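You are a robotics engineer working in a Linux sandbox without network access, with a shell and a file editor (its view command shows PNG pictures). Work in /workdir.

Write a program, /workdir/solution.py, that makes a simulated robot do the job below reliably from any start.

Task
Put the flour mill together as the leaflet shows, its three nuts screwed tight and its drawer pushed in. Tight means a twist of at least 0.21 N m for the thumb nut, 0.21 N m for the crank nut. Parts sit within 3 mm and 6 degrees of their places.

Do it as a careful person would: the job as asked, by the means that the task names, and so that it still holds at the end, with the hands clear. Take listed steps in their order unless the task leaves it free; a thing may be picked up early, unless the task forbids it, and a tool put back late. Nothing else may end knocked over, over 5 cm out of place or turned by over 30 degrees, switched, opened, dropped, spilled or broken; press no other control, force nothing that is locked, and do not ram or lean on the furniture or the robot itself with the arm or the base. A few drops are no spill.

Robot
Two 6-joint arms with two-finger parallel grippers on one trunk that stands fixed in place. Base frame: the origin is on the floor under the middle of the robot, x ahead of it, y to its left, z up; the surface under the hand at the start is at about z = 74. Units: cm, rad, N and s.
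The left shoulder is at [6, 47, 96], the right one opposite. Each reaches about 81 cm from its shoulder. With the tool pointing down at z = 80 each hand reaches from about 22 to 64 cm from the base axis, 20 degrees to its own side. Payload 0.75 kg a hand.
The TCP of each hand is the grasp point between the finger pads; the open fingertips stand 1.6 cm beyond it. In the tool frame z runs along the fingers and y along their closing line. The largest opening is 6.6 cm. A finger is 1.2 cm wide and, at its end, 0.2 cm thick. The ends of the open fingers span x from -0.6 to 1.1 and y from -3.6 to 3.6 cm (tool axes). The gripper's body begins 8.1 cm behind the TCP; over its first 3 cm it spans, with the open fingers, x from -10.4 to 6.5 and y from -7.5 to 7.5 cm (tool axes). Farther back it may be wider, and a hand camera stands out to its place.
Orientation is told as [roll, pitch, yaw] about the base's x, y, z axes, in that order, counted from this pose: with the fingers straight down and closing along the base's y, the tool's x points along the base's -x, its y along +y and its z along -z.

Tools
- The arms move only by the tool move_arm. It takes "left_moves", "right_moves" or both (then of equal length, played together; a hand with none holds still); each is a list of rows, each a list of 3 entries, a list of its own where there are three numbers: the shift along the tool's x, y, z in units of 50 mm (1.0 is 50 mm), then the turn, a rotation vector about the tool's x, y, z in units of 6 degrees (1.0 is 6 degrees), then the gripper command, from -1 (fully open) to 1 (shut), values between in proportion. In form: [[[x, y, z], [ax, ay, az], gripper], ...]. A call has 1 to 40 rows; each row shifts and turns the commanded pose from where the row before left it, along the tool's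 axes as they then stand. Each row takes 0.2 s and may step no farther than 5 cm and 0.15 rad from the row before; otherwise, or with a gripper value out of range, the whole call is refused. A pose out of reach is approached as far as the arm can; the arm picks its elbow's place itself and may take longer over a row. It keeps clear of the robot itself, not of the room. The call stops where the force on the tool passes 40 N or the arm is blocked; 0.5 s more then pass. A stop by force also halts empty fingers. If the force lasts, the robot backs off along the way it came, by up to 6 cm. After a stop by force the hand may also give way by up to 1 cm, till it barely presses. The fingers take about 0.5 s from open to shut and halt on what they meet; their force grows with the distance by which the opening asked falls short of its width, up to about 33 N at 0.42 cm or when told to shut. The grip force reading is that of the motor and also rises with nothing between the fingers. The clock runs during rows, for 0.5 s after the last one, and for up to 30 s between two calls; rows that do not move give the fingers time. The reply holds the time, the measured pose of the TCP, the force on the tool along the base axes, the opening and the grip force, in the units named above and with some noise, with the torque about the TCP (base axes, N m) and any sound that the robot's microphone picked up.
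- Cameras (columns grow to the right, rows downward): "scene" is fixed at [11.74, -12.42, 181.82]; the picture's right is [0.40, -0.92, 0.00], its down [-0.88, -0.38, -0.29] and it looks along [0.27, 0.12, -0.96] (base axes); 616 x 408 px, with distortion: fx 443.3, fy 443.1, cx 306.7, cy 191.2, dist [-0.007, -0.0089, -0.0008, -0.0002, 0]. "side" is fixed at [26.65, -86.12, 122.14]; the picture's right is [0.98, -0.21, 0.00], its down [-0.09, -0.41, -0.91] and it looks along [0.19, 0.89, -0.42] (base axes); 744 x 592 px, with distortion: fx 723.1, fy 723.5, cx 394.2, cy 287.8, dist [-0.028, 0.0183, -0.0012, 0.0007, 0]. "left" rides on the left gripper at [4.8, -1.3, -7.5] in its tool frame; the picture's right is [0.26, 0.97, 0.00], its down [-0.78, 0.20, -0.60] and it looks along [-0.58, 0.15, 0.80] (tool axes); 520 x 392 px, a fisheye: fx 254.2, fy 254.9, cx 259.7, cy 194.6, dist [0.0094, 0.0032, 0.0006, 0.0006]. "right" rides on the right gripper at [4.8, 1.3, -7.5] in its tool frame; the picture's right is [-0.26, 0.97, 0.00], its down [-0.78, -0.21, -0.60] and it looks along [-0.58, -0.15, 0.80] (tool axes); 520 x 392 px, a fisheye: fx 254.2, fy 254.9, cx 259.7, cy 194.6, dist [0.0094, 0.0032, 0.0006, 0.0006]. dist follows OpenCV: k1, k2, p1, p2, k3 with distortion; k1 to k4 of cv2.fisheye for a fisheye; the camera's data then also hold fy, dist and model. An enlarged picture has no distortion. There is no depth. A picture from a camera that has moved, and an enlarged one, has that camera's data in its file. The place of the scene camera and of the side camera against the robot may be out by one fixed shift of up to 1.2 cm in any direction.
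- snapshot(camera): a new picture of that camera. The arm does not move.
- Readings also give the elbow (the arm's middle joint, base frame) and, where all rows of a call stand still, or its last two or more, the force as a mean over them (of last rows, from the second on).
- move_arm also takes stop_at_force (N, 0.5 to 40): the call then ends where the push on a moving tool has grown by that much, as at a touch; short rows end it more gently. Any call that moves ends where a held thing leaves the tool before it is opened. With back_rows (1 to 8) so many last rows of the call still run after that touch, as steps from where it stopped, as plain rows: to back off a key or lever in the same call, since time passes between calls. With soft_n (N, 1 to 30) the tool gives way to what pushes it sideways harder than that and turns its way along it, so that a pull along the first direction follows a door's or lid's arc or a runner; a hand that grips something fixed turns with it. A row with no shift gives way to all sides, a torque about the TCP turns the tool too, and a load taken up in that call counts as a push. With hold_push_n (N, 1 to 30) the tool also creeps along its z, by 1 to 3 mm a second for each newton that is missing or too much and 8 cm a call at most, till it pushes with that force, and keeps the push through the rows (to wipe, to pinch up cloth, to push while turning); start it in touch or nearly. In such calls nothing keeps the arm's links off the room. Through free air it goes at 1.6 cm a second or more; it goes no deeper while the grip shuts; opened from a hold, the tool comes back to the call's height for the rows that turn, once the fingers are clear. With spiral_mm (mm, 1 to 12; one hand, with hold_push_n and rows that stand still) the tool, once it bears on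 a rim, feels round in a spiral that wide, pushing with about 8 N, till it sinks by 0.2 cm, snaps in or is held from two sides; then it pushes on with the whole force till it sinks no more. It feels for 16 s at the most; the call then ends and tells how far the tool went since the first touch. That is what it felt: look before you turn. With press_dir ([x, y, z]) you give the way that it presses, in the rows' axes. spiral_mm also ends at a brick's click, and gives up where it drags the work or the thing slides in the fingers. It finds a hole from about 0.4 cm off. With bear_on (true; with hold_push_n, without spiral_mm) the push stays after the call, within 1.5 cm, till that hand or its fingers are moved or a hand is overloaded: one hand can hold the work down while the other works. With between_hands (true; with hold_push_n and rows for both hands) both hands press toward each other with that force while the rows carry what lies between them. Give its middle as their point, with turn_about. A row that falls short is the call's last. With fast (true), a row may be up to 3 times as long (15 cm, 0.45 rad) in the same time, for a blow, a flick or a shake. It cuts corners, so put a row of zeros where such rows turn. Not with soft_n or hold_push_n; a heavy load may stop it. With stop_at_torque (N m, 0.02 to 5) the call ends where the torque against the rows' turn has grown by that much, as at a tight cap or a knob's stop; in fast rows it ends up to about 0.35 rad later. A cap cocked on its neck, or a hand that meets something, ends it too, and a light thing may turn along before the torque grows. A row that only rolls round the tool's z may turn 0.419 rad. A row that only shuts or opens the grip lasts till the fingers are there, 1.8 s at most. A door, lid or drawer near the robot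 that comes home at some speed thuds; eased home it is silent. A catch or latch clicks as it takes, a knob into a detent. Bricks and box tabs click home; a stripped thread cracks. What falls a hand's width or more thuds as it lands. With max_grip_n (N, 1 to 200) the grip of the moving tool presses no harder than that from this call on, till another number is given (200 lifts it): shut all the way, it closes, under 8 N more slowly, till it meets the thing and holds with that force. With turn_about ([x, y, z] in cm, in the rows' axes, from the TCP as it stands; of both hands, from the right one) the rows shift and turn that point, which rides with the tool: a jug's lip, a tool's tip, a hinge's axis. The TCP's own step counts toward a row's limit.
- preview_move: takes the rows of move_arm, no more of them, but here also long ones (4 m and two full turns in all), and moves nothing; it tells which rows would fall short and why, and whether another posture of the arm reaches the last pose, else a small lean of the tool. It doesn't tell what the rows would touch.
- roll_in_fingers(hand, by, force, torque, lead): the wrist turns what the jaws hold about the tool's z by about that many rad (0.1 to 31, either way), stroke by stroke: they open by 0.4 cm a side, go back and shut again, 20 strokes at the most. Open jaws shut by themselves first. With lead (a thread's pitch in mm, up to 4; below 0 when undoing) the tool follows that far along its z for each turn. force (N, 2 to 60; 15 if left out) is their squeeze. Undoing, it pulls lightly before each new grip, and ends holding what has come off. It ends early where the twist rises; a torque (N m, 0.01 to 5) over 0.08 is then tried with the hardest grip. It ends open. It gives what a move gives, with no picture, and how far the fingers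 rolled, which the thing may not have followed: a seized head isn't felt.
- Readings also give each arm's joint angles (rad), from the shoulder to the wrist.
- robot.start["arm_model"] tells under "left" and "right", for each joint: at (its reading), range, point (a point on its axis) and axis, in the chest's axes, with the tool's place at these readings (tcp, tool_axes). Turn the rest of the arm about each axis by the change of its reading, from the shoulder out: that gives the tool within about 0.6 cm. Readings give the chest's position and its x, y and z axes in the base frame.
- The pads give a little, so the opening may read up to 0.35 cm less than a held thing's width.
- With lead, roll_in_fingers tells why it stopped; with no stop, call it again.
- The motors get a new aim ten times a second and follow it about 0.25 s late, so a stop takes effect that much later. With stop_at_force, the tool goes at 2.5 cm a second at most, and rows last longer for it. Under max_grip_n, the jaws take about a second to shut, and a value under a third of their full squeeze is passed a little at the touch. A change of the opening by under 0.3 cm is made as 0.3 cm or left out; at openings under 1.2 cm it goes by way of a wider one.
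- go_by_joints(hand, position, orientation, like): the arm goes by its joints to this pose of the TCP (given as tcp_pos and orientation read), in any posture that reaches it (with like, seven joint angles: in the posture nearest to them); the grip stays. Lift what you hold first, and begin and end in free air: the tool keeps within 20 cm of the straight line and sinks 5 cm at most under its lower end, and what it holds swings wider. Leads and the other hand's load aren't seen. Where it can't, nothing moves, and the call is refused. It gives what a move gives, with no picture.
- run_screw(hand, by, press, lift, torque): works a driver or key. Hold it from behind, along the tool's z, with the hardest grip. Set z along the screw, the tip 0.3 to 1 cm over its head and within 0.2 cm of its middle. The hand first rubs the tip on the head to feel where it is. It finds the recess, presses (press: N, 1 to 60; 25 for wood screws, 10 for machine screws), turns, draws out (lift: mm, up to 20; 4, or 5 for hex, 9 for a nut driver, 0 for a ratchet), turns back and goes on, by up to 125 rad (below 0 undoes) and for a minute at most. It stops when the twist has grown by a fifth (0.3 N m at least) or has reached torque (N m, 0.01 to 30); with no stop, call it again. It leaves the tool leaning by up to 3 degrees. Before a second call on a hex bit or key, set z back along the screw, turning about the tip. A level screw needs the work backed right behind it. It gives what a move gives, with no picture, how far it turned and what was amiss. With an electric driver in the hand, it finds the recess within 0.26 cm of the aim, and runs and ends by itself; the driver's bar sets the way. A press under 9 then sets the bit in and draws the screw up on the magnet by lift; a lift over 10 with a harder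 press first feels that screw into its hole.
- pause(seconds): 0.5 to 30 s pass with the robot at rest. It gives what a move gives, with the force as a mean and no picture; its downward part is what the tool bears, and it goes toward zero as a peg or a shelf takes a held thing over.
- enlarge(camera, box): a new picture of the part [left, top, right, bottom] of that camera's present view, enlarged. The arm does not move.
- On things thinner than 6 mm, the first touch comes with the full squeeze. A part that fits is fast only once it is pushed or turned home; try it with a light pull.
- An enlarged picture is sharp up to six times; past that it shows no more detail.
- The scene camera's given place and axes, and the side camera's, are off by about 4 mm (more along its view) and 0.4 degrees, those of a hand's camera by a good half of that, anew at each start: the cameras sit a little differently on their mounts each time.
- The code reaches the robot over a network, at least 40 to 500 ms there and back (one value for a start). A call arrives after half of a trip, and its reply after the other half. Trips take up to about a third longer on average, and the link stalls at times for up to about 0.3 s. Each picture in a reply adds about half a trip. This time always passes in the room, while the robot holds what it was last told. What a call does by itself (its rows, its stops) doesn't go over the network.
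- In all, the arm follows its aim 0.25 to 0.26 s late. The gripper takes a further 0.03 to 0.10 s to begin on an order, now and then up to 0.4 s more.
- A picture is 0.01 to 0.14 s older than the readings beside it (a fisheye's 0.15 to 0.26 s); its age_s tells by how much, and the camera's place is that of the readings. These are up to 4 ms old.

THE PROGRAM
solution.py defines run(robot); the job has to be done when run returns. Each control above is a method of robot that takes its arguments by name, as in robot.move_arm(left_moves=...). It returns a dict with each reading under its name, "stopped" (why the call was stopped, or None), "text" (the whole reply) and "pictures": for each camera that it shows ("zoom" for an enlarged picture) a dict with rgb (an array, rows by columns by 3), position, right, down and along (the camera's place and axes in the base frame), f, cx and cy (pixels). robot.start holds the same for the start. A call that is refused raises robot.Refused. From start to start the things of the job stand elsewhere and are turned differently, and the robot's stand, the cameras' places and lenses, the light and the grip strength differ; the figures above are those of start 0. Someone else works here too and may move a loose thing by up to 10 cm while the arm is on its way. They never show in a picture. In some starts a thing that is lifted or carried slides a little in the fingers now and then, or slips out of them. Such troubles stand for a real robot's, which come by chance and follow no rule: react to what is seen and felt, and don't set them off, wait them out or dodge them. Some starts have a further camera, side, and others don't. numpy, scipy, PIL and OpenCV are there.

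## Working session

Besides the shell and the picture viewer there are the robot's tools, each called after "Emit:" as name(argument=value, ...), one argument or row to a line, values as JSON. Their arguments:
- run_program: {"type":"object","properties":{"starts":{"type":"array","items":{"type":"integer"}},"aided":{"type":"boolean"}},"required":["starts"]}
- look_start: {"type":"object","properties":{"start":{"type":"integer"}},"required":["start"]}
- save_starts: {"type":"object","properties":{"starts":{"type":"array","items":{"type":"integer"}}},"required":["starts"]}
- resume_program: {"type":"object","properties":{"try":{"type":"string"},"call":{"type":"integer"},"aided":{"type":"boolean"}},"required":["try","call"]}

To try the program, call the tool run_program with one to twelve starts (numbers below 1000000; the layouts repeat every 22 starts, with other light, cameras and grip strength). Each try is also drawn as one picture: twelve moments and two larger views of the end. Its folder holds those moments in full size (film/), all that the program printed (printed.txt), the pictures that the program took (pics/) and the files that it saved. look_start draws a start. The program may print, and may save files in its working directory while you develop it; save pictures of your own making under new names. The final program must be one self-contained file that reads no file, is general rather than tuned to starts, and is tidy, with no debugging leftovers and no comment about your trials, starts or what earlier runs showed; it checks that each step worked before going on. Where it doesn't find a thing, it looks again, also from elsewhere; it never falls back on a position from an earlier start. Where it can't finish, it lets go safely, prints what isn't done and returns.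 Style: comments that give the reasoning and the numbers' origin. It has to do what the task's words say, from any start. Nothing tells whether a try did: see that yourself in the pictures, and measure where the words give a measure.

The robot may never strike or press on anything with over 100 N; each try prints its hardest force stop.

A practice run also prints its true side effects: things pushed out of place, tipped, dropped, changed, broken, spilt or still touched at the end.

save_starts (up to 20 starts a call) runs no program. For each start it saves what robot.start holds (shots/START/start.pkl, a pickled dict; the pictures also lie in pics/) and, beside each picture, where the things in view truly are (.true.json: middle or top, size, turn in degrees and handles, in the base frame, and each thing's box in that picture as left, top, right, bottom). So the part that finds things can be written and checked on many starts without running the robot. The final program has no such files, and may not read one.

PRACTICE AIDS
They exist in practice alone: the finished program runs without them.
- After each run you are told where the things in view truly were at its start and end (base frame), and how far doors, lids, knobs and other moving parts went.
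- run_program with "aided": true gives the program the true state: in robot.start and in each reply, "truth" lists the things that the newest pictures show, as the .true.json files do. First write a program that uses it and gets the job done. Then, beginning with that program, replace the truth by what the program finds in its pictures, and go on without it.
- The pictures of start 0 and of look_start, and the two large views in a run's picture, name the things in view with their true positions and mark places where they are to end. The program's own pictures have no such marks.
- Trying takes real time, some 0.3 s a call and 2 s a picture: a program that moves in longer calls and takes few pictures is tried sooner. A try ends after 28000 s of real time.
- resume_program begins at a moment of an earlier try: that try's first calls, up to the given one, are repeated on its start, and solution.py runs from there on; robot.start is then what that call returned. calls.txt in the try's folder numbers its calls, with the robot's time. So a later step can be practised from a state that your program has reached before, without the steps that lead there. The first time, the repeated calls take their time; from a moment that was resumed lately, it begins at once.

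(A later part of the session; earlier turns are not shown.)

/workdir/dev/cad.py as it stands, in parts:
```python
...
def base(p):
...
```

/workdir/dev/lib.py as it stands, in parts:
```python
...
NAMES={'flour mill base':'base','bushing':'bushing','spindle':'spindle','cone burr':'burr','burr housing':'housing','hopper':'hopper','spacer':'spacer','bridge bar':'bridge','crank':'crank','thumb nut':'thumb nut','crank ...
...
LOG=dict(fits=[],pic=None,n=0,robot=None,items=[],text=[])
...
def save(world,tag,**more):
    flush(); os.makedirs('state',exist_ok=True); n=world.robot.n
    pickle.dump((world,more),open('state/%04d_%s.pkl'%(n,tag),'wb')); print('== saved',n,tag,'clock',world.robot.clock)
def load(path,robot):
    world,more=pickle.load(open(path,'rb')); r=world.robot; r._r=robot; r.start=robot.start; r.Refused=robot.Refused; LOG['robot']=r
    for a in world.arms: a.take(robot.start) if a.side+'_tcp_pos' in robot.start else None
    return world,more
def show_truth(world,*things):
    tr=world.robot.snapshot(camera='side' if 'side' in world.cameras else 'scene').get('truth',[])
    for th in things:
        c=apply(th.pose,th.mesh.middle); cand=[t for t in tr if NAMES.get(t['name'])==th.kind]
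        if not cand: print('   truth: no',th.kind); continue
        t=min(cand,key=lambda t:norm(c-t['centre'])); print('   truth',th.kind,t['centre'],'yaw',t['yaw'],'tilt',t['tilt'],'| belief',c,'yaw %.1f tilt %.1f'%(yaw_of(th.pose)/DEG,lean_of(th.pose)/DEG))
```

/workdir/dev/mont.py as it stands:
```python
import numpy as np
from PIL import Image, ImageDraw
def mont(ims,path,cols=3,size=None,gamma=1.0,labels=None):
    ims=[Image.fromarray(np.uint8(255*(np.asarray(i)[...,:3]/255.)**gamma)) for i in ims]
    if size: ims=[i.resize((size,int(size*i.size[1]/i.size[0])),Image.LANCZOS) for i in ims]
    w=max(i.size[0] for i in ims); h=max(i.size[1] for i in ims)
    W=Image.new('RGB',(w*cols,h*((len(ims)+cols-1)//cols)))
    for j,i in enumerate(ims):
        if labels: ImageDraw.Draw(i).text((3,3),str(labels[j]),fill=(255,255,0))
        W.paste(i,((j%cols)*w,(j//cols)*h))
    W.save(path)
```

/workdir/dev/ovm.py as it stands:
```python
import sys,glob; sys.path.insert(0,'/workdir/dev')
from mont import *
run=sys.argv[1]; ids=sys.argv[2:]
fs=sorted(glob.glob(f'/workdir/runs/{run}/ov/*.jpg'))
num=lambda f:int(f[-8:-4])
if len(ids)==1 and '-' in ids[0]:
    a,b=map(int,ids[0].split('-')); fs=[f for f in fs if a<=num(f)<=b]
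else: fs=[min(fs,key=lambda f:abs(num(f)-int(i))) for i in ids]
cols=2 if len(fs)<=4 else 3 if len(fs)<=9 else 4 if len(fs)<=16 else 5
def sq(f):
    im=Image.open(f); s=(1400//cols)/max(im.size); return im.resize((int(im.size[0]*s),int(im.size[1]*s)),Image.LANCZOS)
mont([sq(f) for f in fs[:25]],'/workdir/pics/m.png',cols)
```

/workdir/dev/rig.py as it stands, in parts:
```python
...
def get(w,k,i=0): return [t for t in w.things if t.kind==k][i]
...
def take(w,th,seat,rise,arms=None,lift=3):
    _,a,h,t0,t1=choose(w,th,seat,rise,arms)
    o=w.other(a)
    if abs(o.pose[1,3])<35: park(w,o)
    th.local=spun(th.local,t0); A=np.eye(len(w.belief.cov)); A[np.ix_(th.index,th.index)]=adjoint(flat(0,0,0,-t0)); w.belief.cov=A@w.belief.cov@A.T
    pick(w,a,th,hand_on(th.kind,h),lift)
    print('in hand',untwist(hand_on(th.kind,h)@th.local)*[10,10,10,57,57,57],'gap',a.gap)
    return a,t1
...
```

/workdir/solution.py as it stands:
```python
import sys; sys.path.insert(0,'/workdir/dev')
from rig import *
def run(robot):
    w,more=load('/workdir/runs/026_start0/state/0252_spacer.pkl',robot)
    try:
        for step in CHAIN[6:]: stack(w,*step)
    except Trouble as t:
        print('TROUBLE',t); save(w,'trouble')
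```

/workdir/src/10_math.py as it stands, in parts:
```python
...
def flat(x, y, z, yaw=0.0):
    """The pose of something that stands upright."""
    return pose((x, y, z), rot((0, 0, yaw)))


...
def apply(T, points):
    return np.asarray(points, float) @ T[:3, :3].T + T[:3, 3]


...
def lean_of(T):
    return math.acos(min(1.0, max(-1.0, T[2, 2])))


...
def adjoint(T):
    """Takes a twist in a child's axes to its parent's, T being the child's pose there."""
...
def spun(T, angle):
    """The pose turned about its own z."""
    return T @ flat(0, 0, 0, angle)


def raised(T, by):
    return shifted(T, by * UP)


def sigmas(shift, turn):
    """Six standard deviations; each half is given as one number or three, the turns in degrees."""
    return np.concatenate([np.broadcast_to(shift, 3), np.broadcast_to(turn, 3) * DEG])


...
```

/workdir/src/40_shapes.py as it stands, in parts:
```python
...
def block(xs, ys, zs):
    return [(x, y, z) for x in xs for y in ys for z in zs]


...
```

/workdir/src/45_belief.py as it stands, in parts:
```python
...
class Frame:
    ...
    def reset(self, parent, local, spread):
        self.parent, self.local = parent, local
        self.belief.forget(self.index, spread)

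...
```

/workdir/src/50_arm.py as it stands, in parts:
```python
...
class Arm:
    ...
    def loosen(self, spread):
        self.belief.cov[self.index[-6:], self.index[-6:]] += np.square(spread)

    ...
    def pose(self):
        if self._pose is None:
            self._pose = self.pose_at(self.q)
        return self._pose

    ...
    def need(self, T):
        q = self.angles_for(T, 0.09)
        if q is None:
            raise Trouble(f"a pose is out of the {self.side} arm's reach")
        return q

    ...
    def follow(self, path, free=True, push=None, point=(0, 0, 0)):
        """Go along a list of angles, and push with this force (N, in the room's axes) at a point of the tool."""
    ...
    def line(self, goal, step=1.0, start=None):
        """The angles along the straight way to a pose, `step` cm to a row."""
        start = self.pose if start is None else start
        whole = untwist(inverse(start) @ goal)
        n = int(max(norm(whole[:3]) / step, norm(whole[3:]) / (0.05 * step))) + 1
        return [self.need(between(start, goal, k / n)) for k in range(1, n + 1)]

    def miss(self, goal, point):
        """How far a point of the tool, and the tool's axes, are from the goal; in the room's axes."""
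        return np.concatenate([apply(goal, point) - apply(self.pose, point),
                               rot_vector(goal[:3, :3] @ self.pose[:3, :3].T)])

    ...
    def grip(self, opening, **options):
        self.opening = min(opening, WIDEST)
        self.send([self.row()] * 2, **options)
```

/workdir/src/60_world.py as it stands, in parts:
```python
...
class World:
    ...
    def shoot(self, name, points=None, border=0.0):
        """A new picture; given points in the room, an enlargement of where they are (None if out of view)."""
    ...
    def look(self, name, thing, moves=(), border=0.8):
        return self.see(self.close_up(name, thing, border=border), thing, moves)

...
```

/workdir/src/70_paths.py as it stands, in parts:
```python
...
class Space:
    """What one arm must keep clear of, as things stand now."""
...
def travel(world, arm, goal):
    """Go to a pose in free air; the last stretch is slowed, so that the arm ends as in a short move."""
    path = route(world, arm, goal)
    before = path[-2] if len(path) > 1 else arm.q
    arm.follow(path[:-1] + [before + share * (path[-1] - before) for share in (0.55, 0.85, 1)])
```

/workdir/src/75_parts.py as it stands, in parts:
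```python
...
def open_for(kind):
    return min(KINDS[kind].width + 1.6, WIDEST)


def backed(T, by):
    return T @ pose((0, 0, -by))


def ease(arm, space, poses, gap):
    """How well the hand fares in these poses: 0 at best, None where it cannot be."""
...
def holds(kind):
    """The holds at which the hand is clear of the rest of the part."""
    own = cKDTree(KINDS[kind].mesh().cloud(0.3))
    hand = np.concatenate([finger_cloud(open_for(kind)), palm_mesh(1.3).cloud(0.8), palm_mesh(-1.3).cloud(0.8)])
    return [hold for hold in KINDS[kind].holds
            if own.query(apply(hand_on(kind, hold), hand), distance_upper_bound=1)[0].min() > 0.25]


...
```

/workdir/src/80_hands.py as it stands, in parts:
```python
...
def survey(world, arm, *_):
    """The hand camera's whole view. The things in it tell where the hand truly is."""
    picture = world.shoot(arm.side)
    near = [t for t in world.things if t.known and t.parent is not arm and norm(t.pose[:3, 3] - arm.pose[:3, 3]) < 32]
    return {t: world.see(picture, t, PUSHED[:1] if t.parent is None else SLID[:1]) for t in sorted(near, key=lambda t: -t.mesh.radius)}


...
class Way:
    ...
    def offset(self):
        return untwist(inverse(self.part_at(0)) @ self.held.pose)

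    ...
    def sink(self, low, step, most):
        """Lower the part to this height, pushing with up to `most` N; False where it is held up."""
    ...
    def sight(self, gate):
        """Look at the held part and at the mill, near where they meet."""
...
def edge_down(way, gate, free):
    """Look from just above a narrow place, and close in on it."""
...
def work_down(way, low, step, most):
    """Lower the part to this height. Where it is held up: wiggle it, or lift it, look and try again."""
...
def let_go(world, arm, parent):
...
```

View /workdir/pics/m.png

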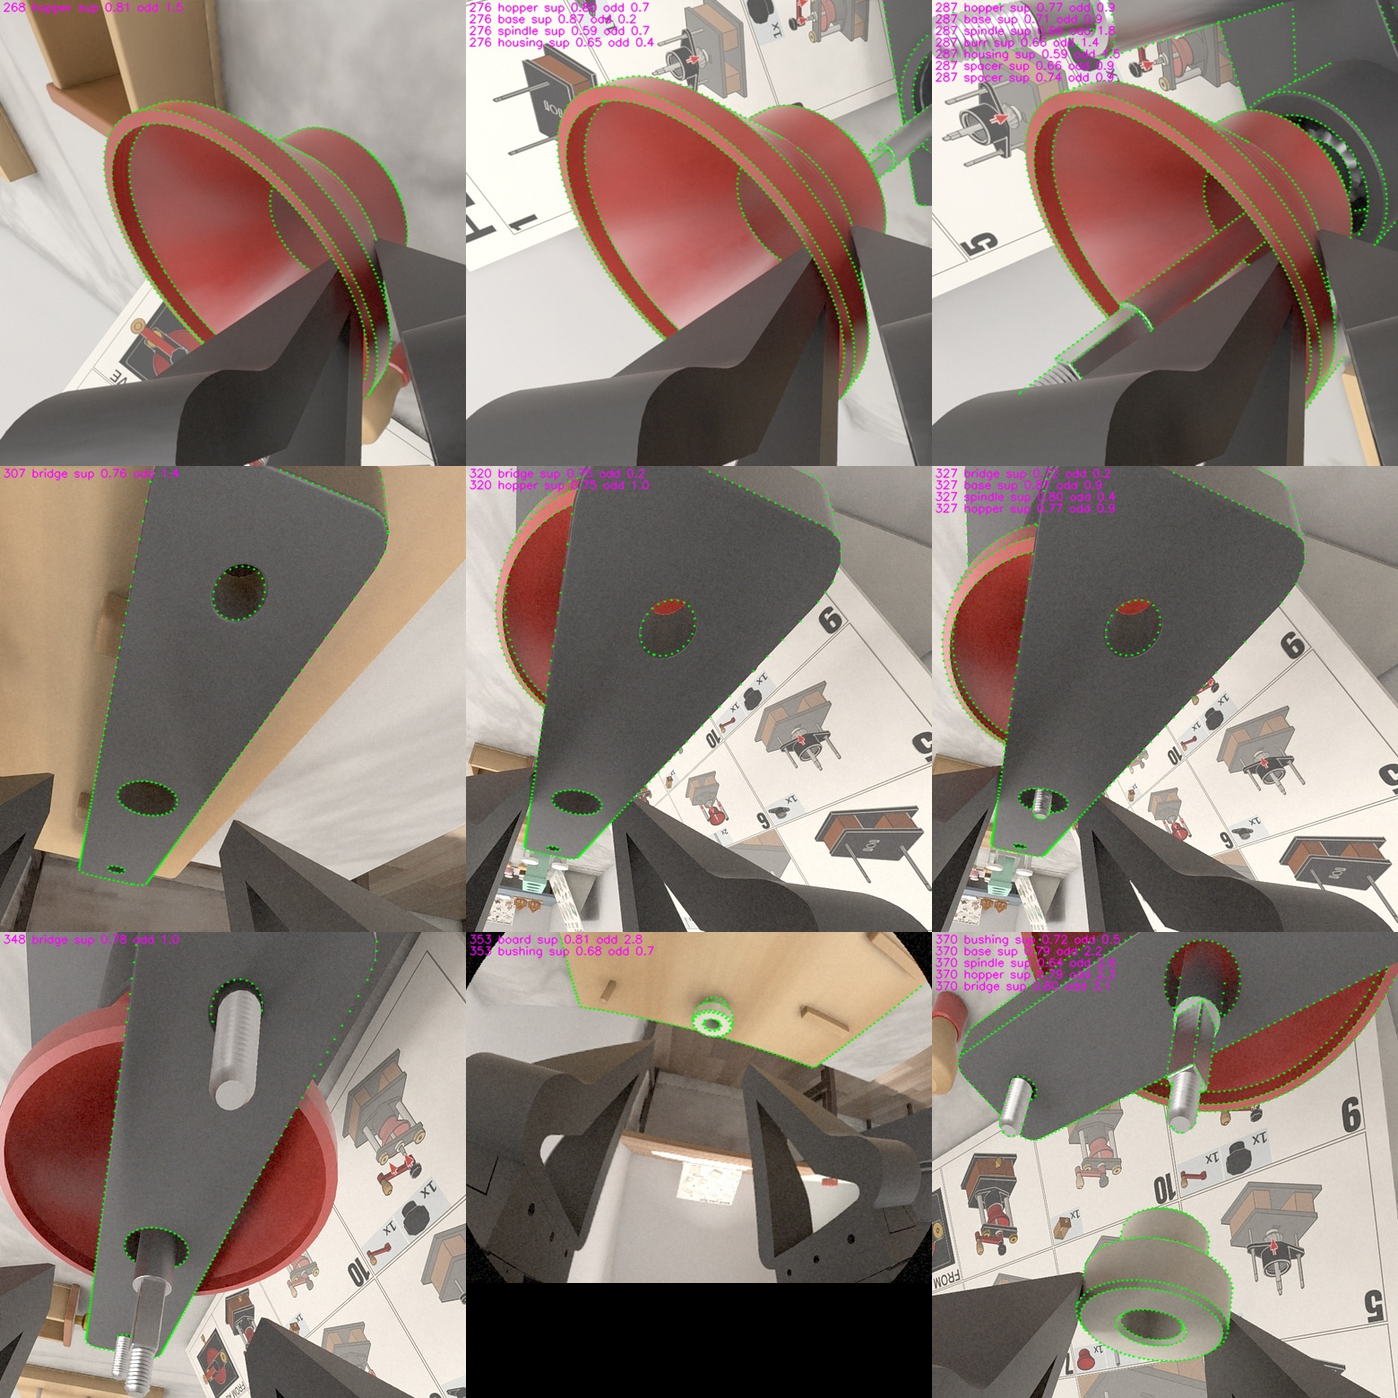

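```bash
cd /workdir; cat runs/025_start0/solution.py; grep -v '   fit' runs/025_start0/printed.txt | cut -c1-170 | tail -32
```

```text
import sys; sys.path.insert(0,'/workdir/dev')
from rig import *
def run(robot):
    w=World(Counted(robot)); L,R=w.arms; w.surroundings=[]
    R.rest(); R.follow(joint_line(R.q,R.need(pose((27,-52,110),tool_axes(0,0)))))
    L.rest()
    home=pose((44,10,112),tool_axes(-0.8,42*DEG))
    def go():
        L.rest(); L.follow(joint_line(L.q,L.need(raised(home,2)))); L.follow(L.line(home))
    def step(rows,tag):
        q0=L.q; T0=chain(q0)[0]; L.send(rows); T1=chain(L.q)[0]
        print(tag,'dq',((L.q-q0)*1000).round(1),'dp',((T1[:3,3]-T0[:3,3])*10).round(2),'dR',(rot_vector(T0[:3,:3].T@T1[:3,:3])*1000).round(1))
    for tag,d,n,m in (('A3',(0,0,-.3),16,1),('A1',(0,0,-.1),14,1),('B3',(0,0,-.3),5,4),('A6',(0,0,-.6),8,1),('D3',(.21,-.21,0),12,1)):
        go(); print('ideal',(np.linalg.inv(joint_slopes(L.q))[:,:3]@d*m*1000).round(1),'min-norm',(np.linalg.pinv(joint_slopes(L.q)[:3])@d*m*1000).round(1))
        for k in range(n): step([L.row(np.array(d)@chain(L.q)[0][:3,:3])]*m,tag)
    go()
    for k in range(14): step([L.row((0,0,0),(0,0.003,0))],'R3')
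    go()
    for k in range(6): step([L.row((0,0,0),(0,0,0))],'Z')
D3 dq [ 0.4 -1.   0.5 -0.4 -1.5  0.5] dp [0.1 0.1 0.5] dR [-0. -2. -0.]
D3 dq [  0.4  -0.4 -12.2  -1.1   1.7  -0.1] dp [ 0.9 -0.8  5.3] dR [  0.3 -11.   -0.8]
D3 dq [ -0.2   5.3 -11.5   0.5   1.2   0.1] dp [ 1.5 -1.5  2. ] dR [-0.3 -5.   0.7]
D3 dq [  0.3  10.6 -15.4  -0.1   6.8   0.2] dp [ 2.  -1.7  0.1] dR [-0.  2.  0.]
D3 dq [ -0.2  11.6 -15.2   0.1   1.5  -0.3] dp [ 2.5 -2.5  0.1] dR [ 0. -2. -0.]
D3 dq [ -0.   10.1 -14.    0.2   5.9  -0.2] dp [ 1.8 -1.7 -0.2] dR [-0.  2.  0.]
D3 dq [ -0.5  11.5 -17.6   0.5   4.1  -0.8] dp [ 2.3 -2.5  0.8] dR [ 0. -2. -0.]
D3 dq [  0.2  10.4 -14.1  -0.1   3.7   0.1] dp [ 2.1 -1.9 -0.1] dR [ 0.  0. -0.]
D3 dq [  0.9  13.4 -18.4  -2.4   5.1   3.4] dp [ 2.7 -2.4 -0.1] dR [ 1.4 -0.   1.5]
D3 dq [ -0.   10.  -14.9   0.2   7.   -0.3] dp [ 1.7 -1.6  0. ] dR [0. 2. 0.]
D3 dq [ -0.9  13.3 -18.5   2.5   5.1  -3.7] dp [ 2.5 -2.5 -0.1] dR [-1.4  0.  -1.5]
D3 dq [  0.3   8.7 -14.5  -2.6   5.8   1.6] dp [ 1.4 -1.7  0.6] dR [ 2.  0. -0.]
R3 dq [ 1.   0.1  0.2 -8.7  9.1  9.1] dp [-1.6  0.3 -1.3] dR [6.7 9.  3. ]
R3 dq [-0.2 -0.2 -0.4  0.2  0.6 -0.3] dp [-0.1 -0.   0.2] dR [ 0. -0.  0.]
R3 dq [ 0.   0.  -0.7  0.   0.7 -0. ] dp [-0.   0.   0.2] dR [ 0.  0. -0.]
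R3 dq [-2.3 -1.1  1.6  9.7  1.1 -5.4] dp [-0.2  0.6 -0.3] dR [-6.   2.   2.2]
R3 dq [ 0.3  0.2 -4.9 -2.1  7.8 -0.1] dp [-0.5  0.2  1. ] dR [ 1.7  3.  -1.5]
R3 dq [-0.5 -0.6 -7.1  1.5  9.6 -2.2] dp [-0.5  0.4  2.1] dR [-0.7  2.  -0.7]
R3 dq [ 0.   0.1 -0.7  0.   0.7 -0. ] dp [0.  0.  0.2] dR [ 0. -0. -0.]
R3 dq [-0.2  0.3 -1.1  0.2  0.8 -0.3] dp [ 0.  -0.1  0.2] dR [ 0. -0.  0.]
R3 dq [ 0.   0.2 -8.7 -2.6 15.6  6.6] dp [-1.2  0.5  1.6] dR [2.6 7.  5.3]
R3 dq [ 0.1 -0.2 -1.6  1.1 -0.3 -0.7] dp [0.3 0.  0.8] dR [-1. -2. -0.]
R3 dq [ 0.2  0.2 -7.2 -0.3  9.  -0.6] dp [-0.3  0.3  1.8] dR [ 0.3  2.  -0.7]
R3 dq [ 0.8  0.3 -0.8 -2.3  0.5  3.4] dp [0.1 0.  0.1] dR [ 1.3 -0.   1.5]
R3 dq [-0.2  0.3 -0.7  0.2  0.4 -0.2] dp [ 0.  -0.1  0.1] dR [ 0. -0. -0.]
R3 dq [ -0.4   4.4 -12.5  -0.5  18.2  -1. ] dp [-0.6  0.1  0.7] dR [ 1.4 10.  -0.7]
Z dq [ 0.  -0.6  1.3 -0.2 -2.7  0.1] dp [ 0.1 -0.1  0.1] dR [-0. -2.  0.]
Z dq [ 0.  -0.5  0.7 -0.  -0.2  0. ] dp [-0.1  0.1 -0. ] dR [ 0.  0. -0.]
Z dq [ 0.2 -0.2  0.3 -0.2 -0.1  0.2] dp [-0.   0.1  0. ] dR [-0. -0.  0.]
Z dq [ 0.2 -0.2  0.3 -0.2 -0.1  0.2] dp [ 0.   0.1 -0. ] dR [ 0.  0. -0.]
Z dq [-0.2 -0.2 -0.   0.2  0.3 -0.2] dp [-0.1 -0.   0.1] dR [0. 0. 0.]
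Z dq [ 0.2 -0.2  0.3 -0.2 -0.1  0.2] dp [0.  0.1 0. ] dR [-0. -0.  0.]
```

```bash
cd /workdir; grep -l -i 'stroke' runs/*/solution.py; f=$(grep -l -i 'stroke' runs/*/solution.py | tail -1); cat $f; grep -v '   fit' $(dirname $f)/printed.txt | cut -c1-190 | tail -42
```

```text
dirname: missing operand
Try 'dirname --help' for more information.
grep: /printed.txt: No such file or directory
```

```bash
cd /workdir; grep -l -i 'thumb' runs/*/solution.py; f=$(grep -l -i 'thumb' runs/*/solution.py | tail -1); cat $f; grep -v '   fit' $(dirname $f)/printed.txt | cut -c1-190 | tail -30
```

```text
runs/022_start0/solution.py
runs/022_start3/solution.py
runs/023_start0/solution.py
import sys; sys.path.insert(0,'/workdir/dev')
from rig import *
def run(robot):
    w,more=load('/workdir/runs/022_start0/state/0098_nut2.pkl',robot)
    way=more['way']; a=way.arm; th=a.held; b=w.base
    axis=lambda h,ang: b.pose@flat(-5.6,0,17.36+h,ang)
    G=hand_on('thumb nut',0,35)
    now=yaw_of(inverse(b.pose)@a.pose@inverse(G)); h=way.height
    sp=Space(w,a,without=(th,w.other(a)))
    print('now',now/DEG,[(d,None if (e:=ease(a,sp,[axis(h,d*DEG)@G],4.0)) is None else round(e,1)) for d in range(-90,200,15)])
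    def sweep(a0,a1,h,free):
        n=int(abs(a1-a0)/0.14)+1
        a.follow([a.need(axis(h,x)@G) for x in np.linspace(a0,a1,n+1)[1:]],free)
        m=a.miss(axis(h,a1)@G,(PAD_X,0,TIP)); print('   miss',m[:3]*10,m[3:]/DEG,'F',a.reply['left_ft_force'],'M',a.reply['left_moment'],'gap',a.gap)
    lo,hi=0*DEG,120*DEG
    sweep(now,lo,h-0.3,False); show_truth(w,th)
    th.hang_on(b); a.held=None
    for k in range(16):
        a.grip(3.8); sweep(lo,hi,h,True)
        th.reset(b,flat(-5.6,0,17.36+h,0),sigmas((.03,.03,.1),(1,1,.1)))
        if k%2==0:
            w.look('left',th,SLID); h=th.local[2,3]-17.36; print('h',h)
        a.grip(0); sweep(hi,lo,h-0.25,False); show_truth(w,th)
    save(w,'turned')
   truth thumb nut [47.0, 3.7, 92.5] yaw 34.0 tilt 0 | belief [46.94  3.66 92.62] yaw -92.6 tilt 0.1
   miss [ 0.42 -0.37  0.74] [ 0.09  0.02 -0.01] F [-5.1, 8.6, -1.3] M [-0.07, 0.07, -0.06] gap 3.76
h 0.45902665730002923
   miss [-1.38  0.11 -2.33] [0.37 0.4  0.01] F [-9.8, 7.5, 0.4] M [0.1, -0.3, 0.07] gap 2.67
   truth thumb nut [47.0, 3.7, 92.4] yaw -85.0 tilt 0 | belief [46.95  3.66 92.56] yaw -92.6 tilt 0.3
   miss [-0.32  0.32 -0.55] [ 0.12  0.17 -0.47] F [-7.8, 13.1, -1.1] M [-0.17, -0.01, -0.07] gap 3.76
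   miss [-1.03  0.42 -3.12] [0.36 0.35 0.33] F [-4.9, 3.2, 0.8] M [0.06, -0.33, 0.09] gap 2.51
   truth thumb nut [47.0, 3.7, 92.4] yaw 155.0 tilt 0 | belief [46.95  3.66 92.56] yaw -92.6 tilt 0.1
   miss [-0.36 -0.7   0.08] [-0.35 -0.29  0.43] F [-5.6, 9.6, -1.3] M [-0.08, 0.05, -0.06] gap 3.8
h 0.41284096124459424
   miss [-1.29  0.49 -2.6 ] [ 0.44  0.39 -0.5 ] F [-6.9, 5.0, 1.9] M [0.06, -0.15, 0.09] gap 2.67
   truth thumb nut [47.0, 3.7, 92.4] yaw 35.0 tilt 0 | belief [46.96  3.66 92.51] yaw -92.6 tilt 0.3
   miss [0.99 0.1  0.26] [ 0.44  0.06 -0.01] F [-6.6, 11.6, -1.5] M [-0.07, 0.07, -0.03] gap 3.76
   miss [-1.31 -0.28 -2.47] [ 0.11  0.6  -0.23] F [-8.3, 6.4, 2.1] M [0.06, -0.26, 0.06] gap 2.67
   truth thumb nut [47.0, 3.7, 92.3] yaw -83.0 tilt 0 | belief [46.95  3.66 92.51] yaw -92.6 tilt 0.1
   miss [0.21 0.09 0.72] [-0.12 -0.08 -0.18] F [-7.6, 12.0, -1.2] M [-0.02, 0.04, -0.02] gap 3.76
h 0.3519139834830689
   miss [-1.14  0.52 -3.58] [ 0.28  0.59 -0.1 ] F [-6.0, 3.5, 1.7] M [0.12, -0.18, 0.11] gap 2.51
   truth thumb nut [47.0, 3.7, 92.3] yaw 156.0 tilt 0 | belief [46.96  3.66 92.45] yaw -92.6 tilt 0.3
   miss [-0.34 -0.67 -0.09] [-0.05  0.08  0.21] F [-7.6, 11.8, -0.9] M [-0.07, 0.08, -0.05] gap 3.8
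   miss [-0.94  0.85 -2.69] [ 0.45  0.39 -0.6 ] F [-7.0, 3.6, 2.0] M [0.06, -0.15, 0.08] gap 2.67
   truth thumb nut [47.0, 3.7, 92.3] yaw 36.0 tilt 0 | belief [46.96  3.66 92.45] yaw -92.6 tilt 0.1
   miss [ 0.52 -0.1  -0.17] [ 0.06 -0.12 -0.2 ] F [-8.0, 12.5, -3.0] M [-0.09, 0.09, -0.08] gap 3.76
h 0.29368806436375294
   miss [-1.22  0.99 -4.05] [ 0.4   0.58 -0.33] F [-7.4, 6.0, 2.9] M [0.08, -0.26, 0.09] gap 2.51
   truth thumb nut [47.0, 3.7, 92.2] yaw -71.0 tilt 0 | belief [46.96  3.67 92.39] yaw -92.6 tilt 0.3
   miss [-0.01  0.88 -0.6 ] [ 0.08  0.26 -0.13] F [-7.0, 12.5, -1.5] M [-0.13, 0.0, -0.11] gap 3.8
   miss [-1.31  0.47 -3.34] [ 0.34  0.39 -0.6 ] F [-5.8, 3.3, 2.2] M [-0.02, -0.1, 0.07] gap 2.64
   truth thumb nut [47.0, 3.7, 92.2] yaw 166.0 tilt 0 | belief [46.96  3.66 92.39] yaw -92.6 tilt 0.1
== saved 196 turned clock 285.2
```

```bash
cd /workdir; cat > src/85_nuts.py <<'E'
# ---------------------------------------------------------------------------
# Nuts. The hand cannot stand upright over the mill, which is too far away for
# that; so it stays tilted and swings about the thread's axis, stroke by stroke.
# ---------------------------------------------------------------------------

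SWING_STEP = 7.5 * DEG


def best_swing(world, arm, nut, axis, without=()):
    """The best stroke about this axis: (merit, the tool's pose on the nut, first angle, last angle), or None."""
    space, n = Space(world, arm, without=(nut,) + tuple(without)), round(2 * math.pi / SWING_STEP)
    best = None
    for hand, toll in KINDS[nut.kind].holds.values():
        eases = [ease(arm, space, [spun(axis, k * SWING_STEP) @ hand], open_for(nut.kind)) for k in range(n)]
        for first, length in itertools.product(range(n), range(6, 19)):
            run = [eases[(first - k) % n] for k in range(length + 1)]
            if None not in run:
                worth = 2 * math.log(length) + 0.5 * (min(run) + np.mean(run)) - toll
                if best is None or worth > best[0]:
                    best = worth, hand, first * SWING_STEP, (first - length) * SWING_STEP
    return best


class Spanner:
    """A hand at work on a nut whose seat is a pose in the base's axes."""

    def __init__(self, world, arm, nut, seat, swing):
        self.world, self.arm, self.nut, self.seat = world, arm, nut, seat
        _, self.hand, self.first, self.last = swing
        self.angle = self.first

    @property
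    def height(self):
        return self.nut.local[2, 3] - self.seat[2, 3]

    def hand_at(self, angle, by=0.0):
        return self.world.base.pose @ self.seat @ flat(0, 0, self.height + by, angle) @ self.hand

    def swing(self, goal, by=0.0, free=True, step=0.14):
        angles = np.linspace(self.angle, goal, int(abs(goal - self.angle) / step) + 2)[1:]
        self.angle = goal
        self.arm.follow([self.arm.need(self.hand_at(angle, by)) for angle in angles], free)

    def twist(self):
        """The twist on the nut (N m). Only the last joint's share is free of the big joints' friction."""
        along = self.arm.pose[:3, 2]
        return float(np.dot(self.arm.reply[self.arm.side + "_moment"], along) / along[2])
E
cat >> dev/rig.py <<'E'
def respin(w,th,t0):
    th.local=spun(th.local,t0); A=np.eye(len(w.belief.cov)); A[np.ix_(th.index,th.index)]=adjoint(flat(0,0,0,-t0)); w.belief.cov=A@w.belief.cov@A.T
def nut_on(w,k,i,x,z,gate,stop,arms=None):
    th=get(w,k,i); b=w.base; print('#####',k,i); seat=flat(x,0,z)
    a,turn=take(w,th,b.pose@seat,gate+2.5,arms,3); way=Way(w,a,spun(seat,turn))
    travel(w,a,way.hand_at(gate+2.5)); survey(w,a); way.sight(gate)
    way.go(gate+1.0,free=True); edge_down(way,gate,True); work_down(way,gate-0.4,0.3,1.5); way.sink(stop,0.5,3.0); print('on at',way.offset[:3],way.offset[3:]/DEG)
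    print(let_go(w,a,w.base),'rel',th.local[:3,3],'lean %.1f'%(lean_of(th.local)/DEG)); show_truth(w,th,b)
    return a,th,seat
E
cat > solution.py <<'E'
import sys; sys.path.insert(0,'/workdir/dev')
from rig import *
def run(robot):
    w,more=load('/workdir/runs/028_start0/state/0394_bushing.pkl',robot)
    try:
        a,th,seat=nut_on(w,'thumb nut',0,-5.6,17.36,1.64,0.6); b=w.base
        th.reset(b,flat(-5.6,0,th.local[2,3]),sigmas((.03,.03,.05),(.3,.3,.1)))
        sw=best_swing(w,a,th,b.pose@raised(seat,0.3)); print('swing',sw[0],sw[2]/DEG,sw[3]/DEG)
        s=Spanner(w,a,th,seat,sw)
        travel(w,a,backed(s.hand_at(s.first),2.5)); a.follow(a.line(s.hand_at(s.first),0.6))
        for k in range(30):
            if k%2==0:
                th.loosen(sigmas((0,0,.05),0)); w.look(a.side,th); print('h',s.height)
                if s.height<0.13: break
            a.grip(0); s.swing(s.last,-0.25,False); print(k,'gap',a.gap,'twist %.2f'%s.twist(),'lag',(a.aim-a.q)*1000,a.reply[a.side+'_moment']); th.local=raised(th.local,-0.1*(s.first-s.last)/2/math.pi)
            a.grip(4.2); s.swing(s.first)
        show_truth(w,th,b); save(w,'nearly',s=s)
    except Trouble as t:
        print('TROUBLE',t); save(w,'trouble')
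E
```

```text
(no output)
```

Emit:
resume_program(
  try="028_start0",
  call=394,
  aided=true,
)

```text
start 0: the program ran to its end; ended at 696 s after 119 calls; force stops 0; side effects: none; picture: runs/029_start0/film.png
truly, at the start (base frame, cm): flour mill base middle [46.5, -2.0, 83.5], turned -92.0 degrees; flour drawer middle [38.0, -36.5, 76.2], turned 87.0 degrees; bushing middle [46.3, 39.1, 76.9], turned -93.0 degrees; bushing middle [46.0, 33.1, 76.9], turned -93.0 degrees; spindle middle [52.5, 22.8, 82.1], turned -93.0 degrees; cone burr middle [45.1, 25.7, 77.6], turned -93.0 degrees; burr housing middle [29.4, -10.7, 76.3], turned -30.0 degrees; hopper middle [39.7, -24.7, 76.6], turned -153.0 degrees; spacer middle [53.8, 38.8, 80.4], turned -93.0 degrees; spacer middle [53.5, 32.8, 80.4], turned -93.0 degrees; bridge bar middle [38.5, 33.5, 77.2], turned -93.0 degrees; crank middle [48.8, -26.3, 76.9], turned 87.0 degrees; thumb nut middle [34.8, 11.6, 74.7], turned 65.0 degrees; thumb nut middle [30.4, 1.7, 74.7], turned -32.0 degrees; crank nut middle [38.4, 21.5, 77.3], turned 87.0 degrees; mill parts board middle [45.9, 30.1, 76.0], turned -93.0 degrees
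truly, at the end (base frame, cm): flour mill base middle [45.4, -8.9, 83.5], turned -52.0 degrees; flour drawer middle [38.0, -36.5, 76.2], turned 87.0 degrees; bushing middle [45.5, -8.8, 91.4], turned 147.0 degrees; spindle middle [45.5, -8.8, 87.6], turned -161.0 degrees; cone burr middle [45.5, -8.8, 83.8], turned -161.0 degrees; burr housing middle [45.4, -8.9, 83.1], turned 128.0 degrees; hopper middle [45.5, -8.9, 87.4], turned -57.0 degrees; spacer middle [42.0, -4.4, 86.0], turned -140.0 degrees; spacer middle [48.9, -13.3, 86.0], turned -126.0 degrees; bridge bar middle [45.5, -8.9, 90.9], turned 128.0 degrees; crank middle [48.8, -26.3, 76.9], turned 87.0 degrees; thumb nut middle [42.0, -4.5, 92.6], turned -61.0 degrees; thumb nut middle [29.1, 2.2, 74.7], turned -18.0 degrees; crank nut middle [38.4, 21.5, 77.3], turned 87.0 degrees; flour mill leaflet middle [65.4, -21.8, 87.3], turned -90.0 degrees; mill parts board middle [45.9, 30.2, 76.0], turned -93.0 degrees
1 gap 2.71 twist 0.05 lag [ -4.45  14.7  -42.54  -3.76  20.91   2.33] [0.09, 0.11, 0.13]
   fit 442 thumb nut ri f1051 sup 0.75 odd 6.1 n  371 d [-1.3 -5.4  0.6  0.  -0.   0.2] 0.05s
h 0.5269567042198773
2 gap 2.51 twist 0.02 lag [ -3.27  19.16 -50.54  -4.69  15.98  -0.28] [0.14, 0.22, 0.14]
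3 gap 2.51 twist -0.06 lag [ -9.91  10.17 -35.77  -1.96  10.93  -2.97] [0.2, 0.19, 0.12]
   fit 452 thumb nut ri f 926 sup 0.39 odd 4.1 n  135 d [ 0.2  3.5 -0.5  0.2 -0.  -0. ] 0.04s
h 0.4440990539612031
4 gap 2.51 twist 0.15 lag [ 26.9   -8.8  -15.18  -0.32  10.12  11.98] [-0.03, 0.05, 0.12]
5 gap 2.51 twist 0.11 lag [ 29.58   8.47 -27.76   5.65  13.17   5.02] [0.01, 0.06, 0.12]
   fit 462 thumb nut ri f1131 sup 0.20 odd 3.3 n  408 d [-0.2  2.7  0.6  0.  -0.  -0.1] 0.05s
h 0.38576572062787307
6 gap 2.51 twist -0.05 lag [ 30.41  -1.08 -22.34  -0.26  15.28   2.17] [0.25, -0.07, 0.18]
7 gap 2.18 twist 0.56 lag [  67.61   81.06 -184.29   24.11   94.66   17.26] [-0.1, 0.01, 0.46]
   fit 472 thumb nut ri f 852 sup 0.18 odd 0.5 n  256 d [-0.   0.3  0.1  0.   0.1  0. ] 0.05s
h 0.32743238729454305
8 gap 0.0 twist -0.02 lag [ -0.18   2.86 -41.05 -11.86  21.25   0.56] [0.12, 0.05, 0.09]
9 gap 0.0 twist 0.02 lag [ -2.06   1.88 -41.69  -3.93  17.46  -5.88] [0.09, 0.07, 0.1]
   fit 482 thumb nut ri f1075 sup 0.25 odd 1.3 n  387 d [-0.6  0.4  0.2  0.  -0.2 -0. ] 0.04s
h 0.26909905396121303
10 gap 0.0 twist -0.05 lag [ -0.13   4.66 -50.08  -8.69  22.09  -6.98] [0.15, 0.07, 0.08]
11 gap 0.0 twist -0.01 lag [ -0.45   5.64 -47.12 -10.73  19.04   3.32] [0.11, 0.08, 0.09]
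   fit 492 thumb nut ri f1082 sup 0.26 odd 1.9 n  390 d [-0.   0.3 -1.6 -0.  -0.3 -0. ] 0.06s
h 0.210765720627883
12 gap 0.0 twist -0.03 lag [ -0.88   3.48 -41.19 -10.52  17.63  -0.08] [0.15, 0.03, 0.1]
13 gap 0.0 twist 0.01 lag [ -1.32   3.86 -44.66 -11.17  16.6    3.29] [0.12, 0.06, 0.12]
   fit 502 thumb nut ri f1090 sup 0.29 odd 0.9 n  349 d [ 0.4 -0.1 -0.6 -0.1 -0.1  0. ] 0.05s
h 0.152432387294553
14 gap 0.0 twist 0.01 lag [ -2.1   -0.88 -35.23  -6.96  12.76  -1.15] [0.12, -0.11, 0.12]
15 gap 0.0 twist -0.01 lag [ -1.64   3.64 -44.12 -10.09  21.37   4.06] [0.1, 0.08, 0.08]
   fit 512 thumb nut ri f1074 sup 0.32 odd 1.9 n  318 d [-0.6  0.2 -2.4 -0.  -0.2 -0. ] 0.05s
h 0.09409905396122298
   truth thumb nut [42.0, -4.5, 92.6] yaw -61.0 tilt 0 | belief [47.    3.58 92.21] yaw -92.6 tilt 0.2
   truth base [45.4, -8.9, 83.5] yaw -52.0 tilt 0 | belief [46.77 -2.04 83.51] yaw -92.6 tilt 0.1
== saved 513 nearly clock 695.6
```

```bash
cd /workdir; grep -v '   fit' runs/029_start0/printed.txt | cut -c1-170 | head -24; python3 dev/ovm.py 029_start0 418 426 432 442 452 462; python3 - <<'E'
from PIL import Image
im=Image.open('/workdir/runs/029_start0/film.png'); print(im.size); im.thumbnail((1400,1400)); im.save('/workdir/pics/f.png')
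E
```

```text
##### thumb nut 0
choose thumb nut (np.float64(-0.35), 'right', (0, 35), 330, 150)
in hand [-0.9  -0.23  1.55  0.09 -0.43  0.25] gap 2.51
      over [ 0.09 -0.02  2.39] [-0.09 -0.25  0.1 ]
      over [-0.02  0.01  1.99] [-0.05 -0.07  0.  ]
      sink 1.99 -> 1.69 push 0 [ 0.02 -0.    1.77] [-0.09 -0.24 -0.05] [8.1, 8.4, 0.2]
      sink 1.77 -> 1.47 push 0 [ 0.02 -0.01  1.6 ] [-0.21 -0.6   0.05] [9.9, 12.0, 1.4]
      sink 1.60 -> 1.30 push 0 [0.04 0.12 1.3 ] [-0.25 -0.77  0.16] [6.1, 7.6, 0.7]
      sink 1.30 -> 0.80 push 0 [0.09 0.22 0.65] [-0.23 -1.18  0.37] [7.8, 10.1, -3.1]
on at [0.09 0.22 0.65] [-0.23 -1.18  0.37]
True rel [-5.68 -0.02 17.88] lean 0.3
   truth thumb nut [46.7, 3.7, 92.7] yaw 82.0 tilt 0 | belief [47.    3.61 92.64] yaw 58.2 tilt 0.4
   truth base [46.5, -1.9, 83.5] yaw -92.0 tilt 0 | belief [46.77 -2.05 83.51] yaw -92.6 tilt 0.1
swing 4.190029643537825 194.99999999999997 90.0
h 0.5686661805982212
0 gap 2.54 twist 0.49 lag [ -6.95 -16.19 -13.2  -19.42  -5.98  42.39] [0.66, 0.07, 1.06]
1 gap 2.71 twist 0.05 lag [ -4.45  14.7  -42.54  -3.76  20.91   2.33] [0.09, 0.11, 0.13]
h 0.5269567042198773
2 gap 2.51 twist 0.02 lag [ -3.27  19.16 -50.54  -4.69  15.98  -0.28] [0.14, 0.22, 0.14]
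3 gap 2.51 twist -0.06 lag [ -9.91  10.17 -35.77  -1.96  10.93  -2.97] [0.2, 0.19, 0.12]
h 0.4440990539612031
4 gap 2.51 twist 0.15 lag [ 26.9   -8.8  -15.18  -0.32  10.12  11.98] [-0.03, 0.05, 0.12]
5 gap 2.51 twist 0.11 lag [ 29.58   8.47 -27.76   5.65  13.17   5.02] [0.01, 0.06, 0.12]
h 0.38576572062787307
(1280, 1000)
```

View /workdir/pics/m.png

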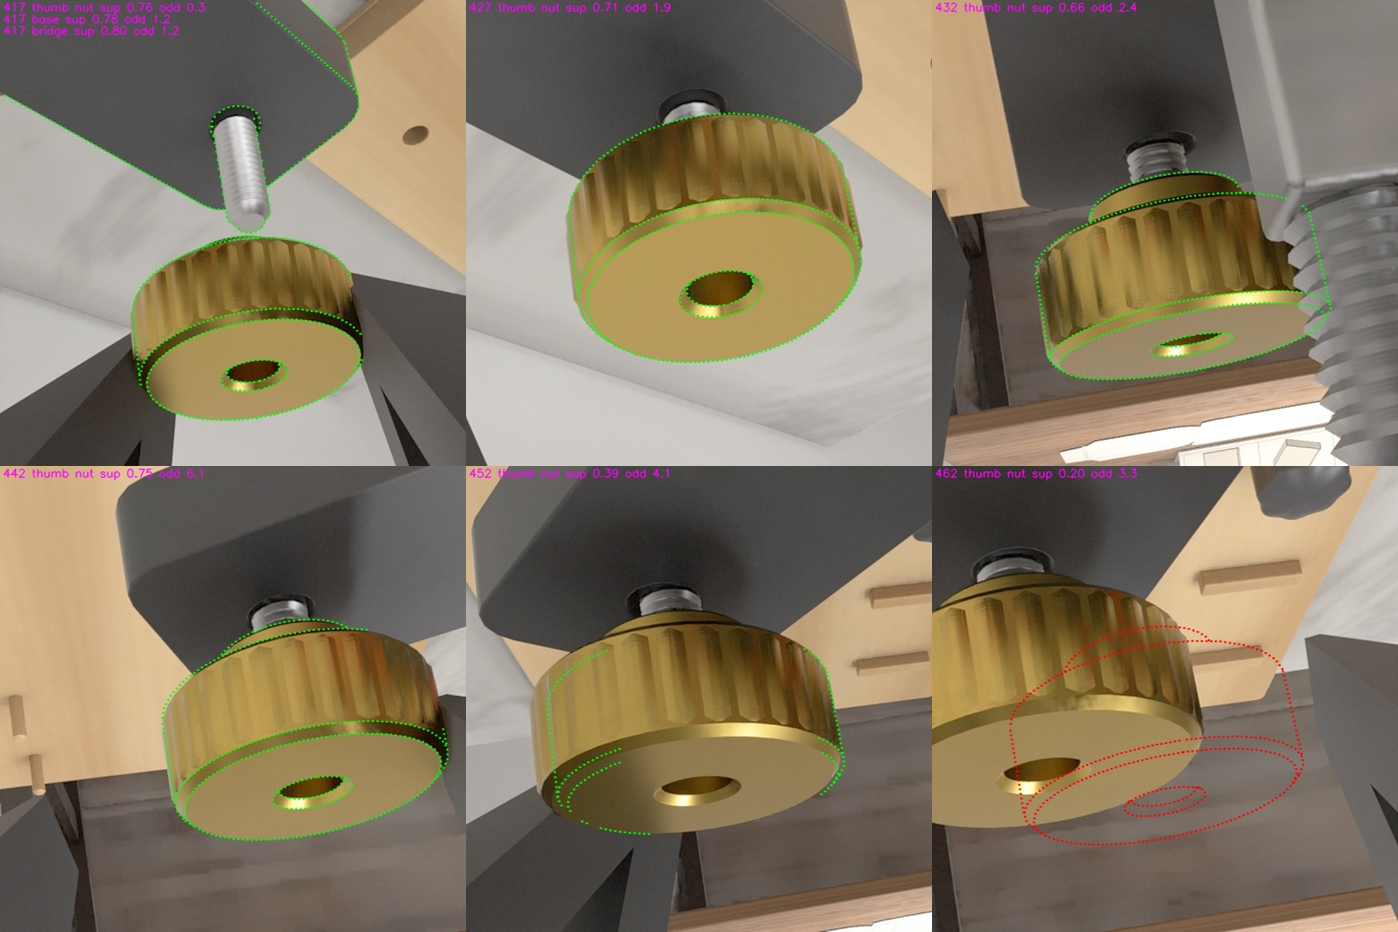

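View /workdir/pics/f.png

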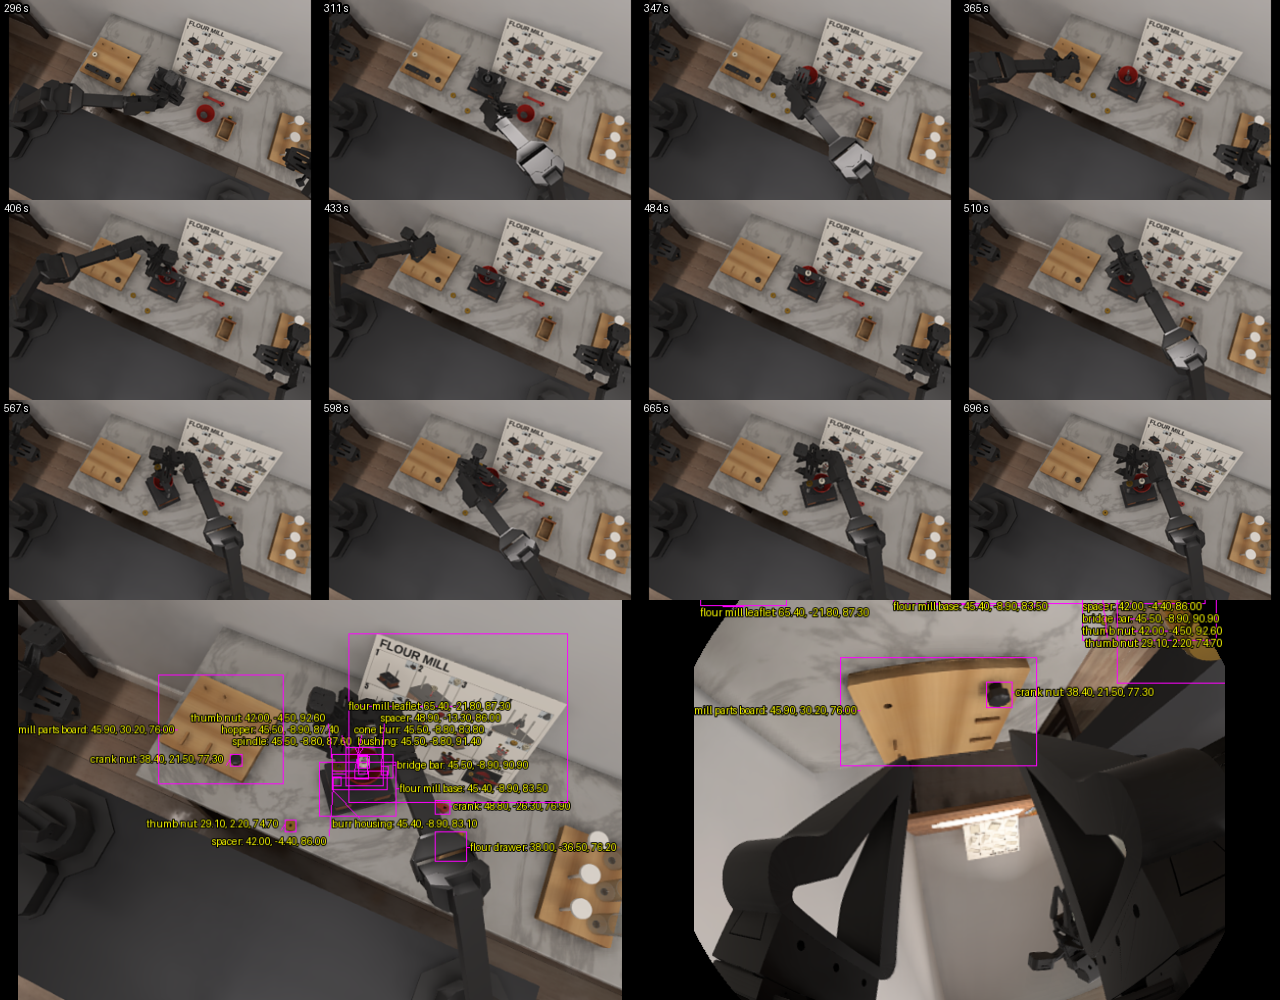

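```bash
cd /workdir; cat >> dev/rig.py <<'E'
def peek(w,pts,kinds=(),cam='side',border=3.0):
    p=w.shoot(cam,pts,border); LOG['k']=LOG.get('k',0)+1
    cv2.imwrite('w%02d.png'%LOG['k'],p.rgb[...,::-1])
    print('   peek',LOG['k'],[(t['name'][-6:],t['centre'],t['yaw'],t['tilt']) for t in w.robot.last_truth if NAMES.get(t['name']) in kinds])
E
cat > dev/wm.py <<'E'
import sys,glob; sys.path.insert(0,'/workdir/dev')
from mont import *
fs=sorted(glob.glob(f'/workdir/runs/{sys.argv[1]}/w*.png'))
if len(sys.argv)>2: fs=[fs[int(i)-1] for i in sys.argv[2:]]
cols=2 if len(fs)<=4 else 3 if len(fs)<=9 else 4
def sq(f):
    im=Image.open(f); s=(1400//cols)/max(im.size); return im.resize((int(im.size[0]*s),int(im.size[1]*s)),Image.LANCZOS)
mont([sq(f) for f in fs],'/workdir/pics/m.png',cols,gamma=0.6)
E
cat > solution.py <<'E'
import sys; sys.path.insert(0,'/workdir/dev')
from rig import *
def run(robot):
    w,more=load('/workdir/runs/028_start0/state/0394_bushing.pkl',robot)
    try:
        a,th,seat=nut_on(w,'thumb nut',0,-5.6,17.36,1.64,0.6); b=w.base
        th.reset(b,flat(-5.6,0,th.local[2,3]),sigmas((.03,.03,.05),(.3,.3,.1))); save(w,'on')
        sw=best_swing(w,a,th,b.pose@raised(seat,0.3)); print('swing',sw[0],sw[2]/DEG,sw[3]/DEG)
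        s=Spanner(w,a,th,seat,sw); pts=apply(b.pose,block((-6,3),(-3,3),(17,27)))
        travel(w,a,backed(s.hand_at(s.first),2.5)); a.follow(a.line(s.hand_at(s.first),0.6))
        w.look(a.side,th); peek(w,pts,('base','thumb nut'))
        a.grip(0)
        for x in np.linspace(s.first,s.last,8)[1:]:
            s.swing(x,-0.25,False); print('%.0f'%(x/DEG),'gap',a.gap,'twist %.2f'%s.twist(),'lag',(a.aim-a.q)*1000,a.reply[a.side+'_ft_force'],a.reply[a.side+'_moment'],a.miss(s.hand_at(x),(PAD_X,0,TIP))[:3]); peek(w,pts,('base','thumb nut'))
    except Trouble as t:
        print('TROUBLE',t); save(w,'trouble')
E
```

```text
(no output)
```

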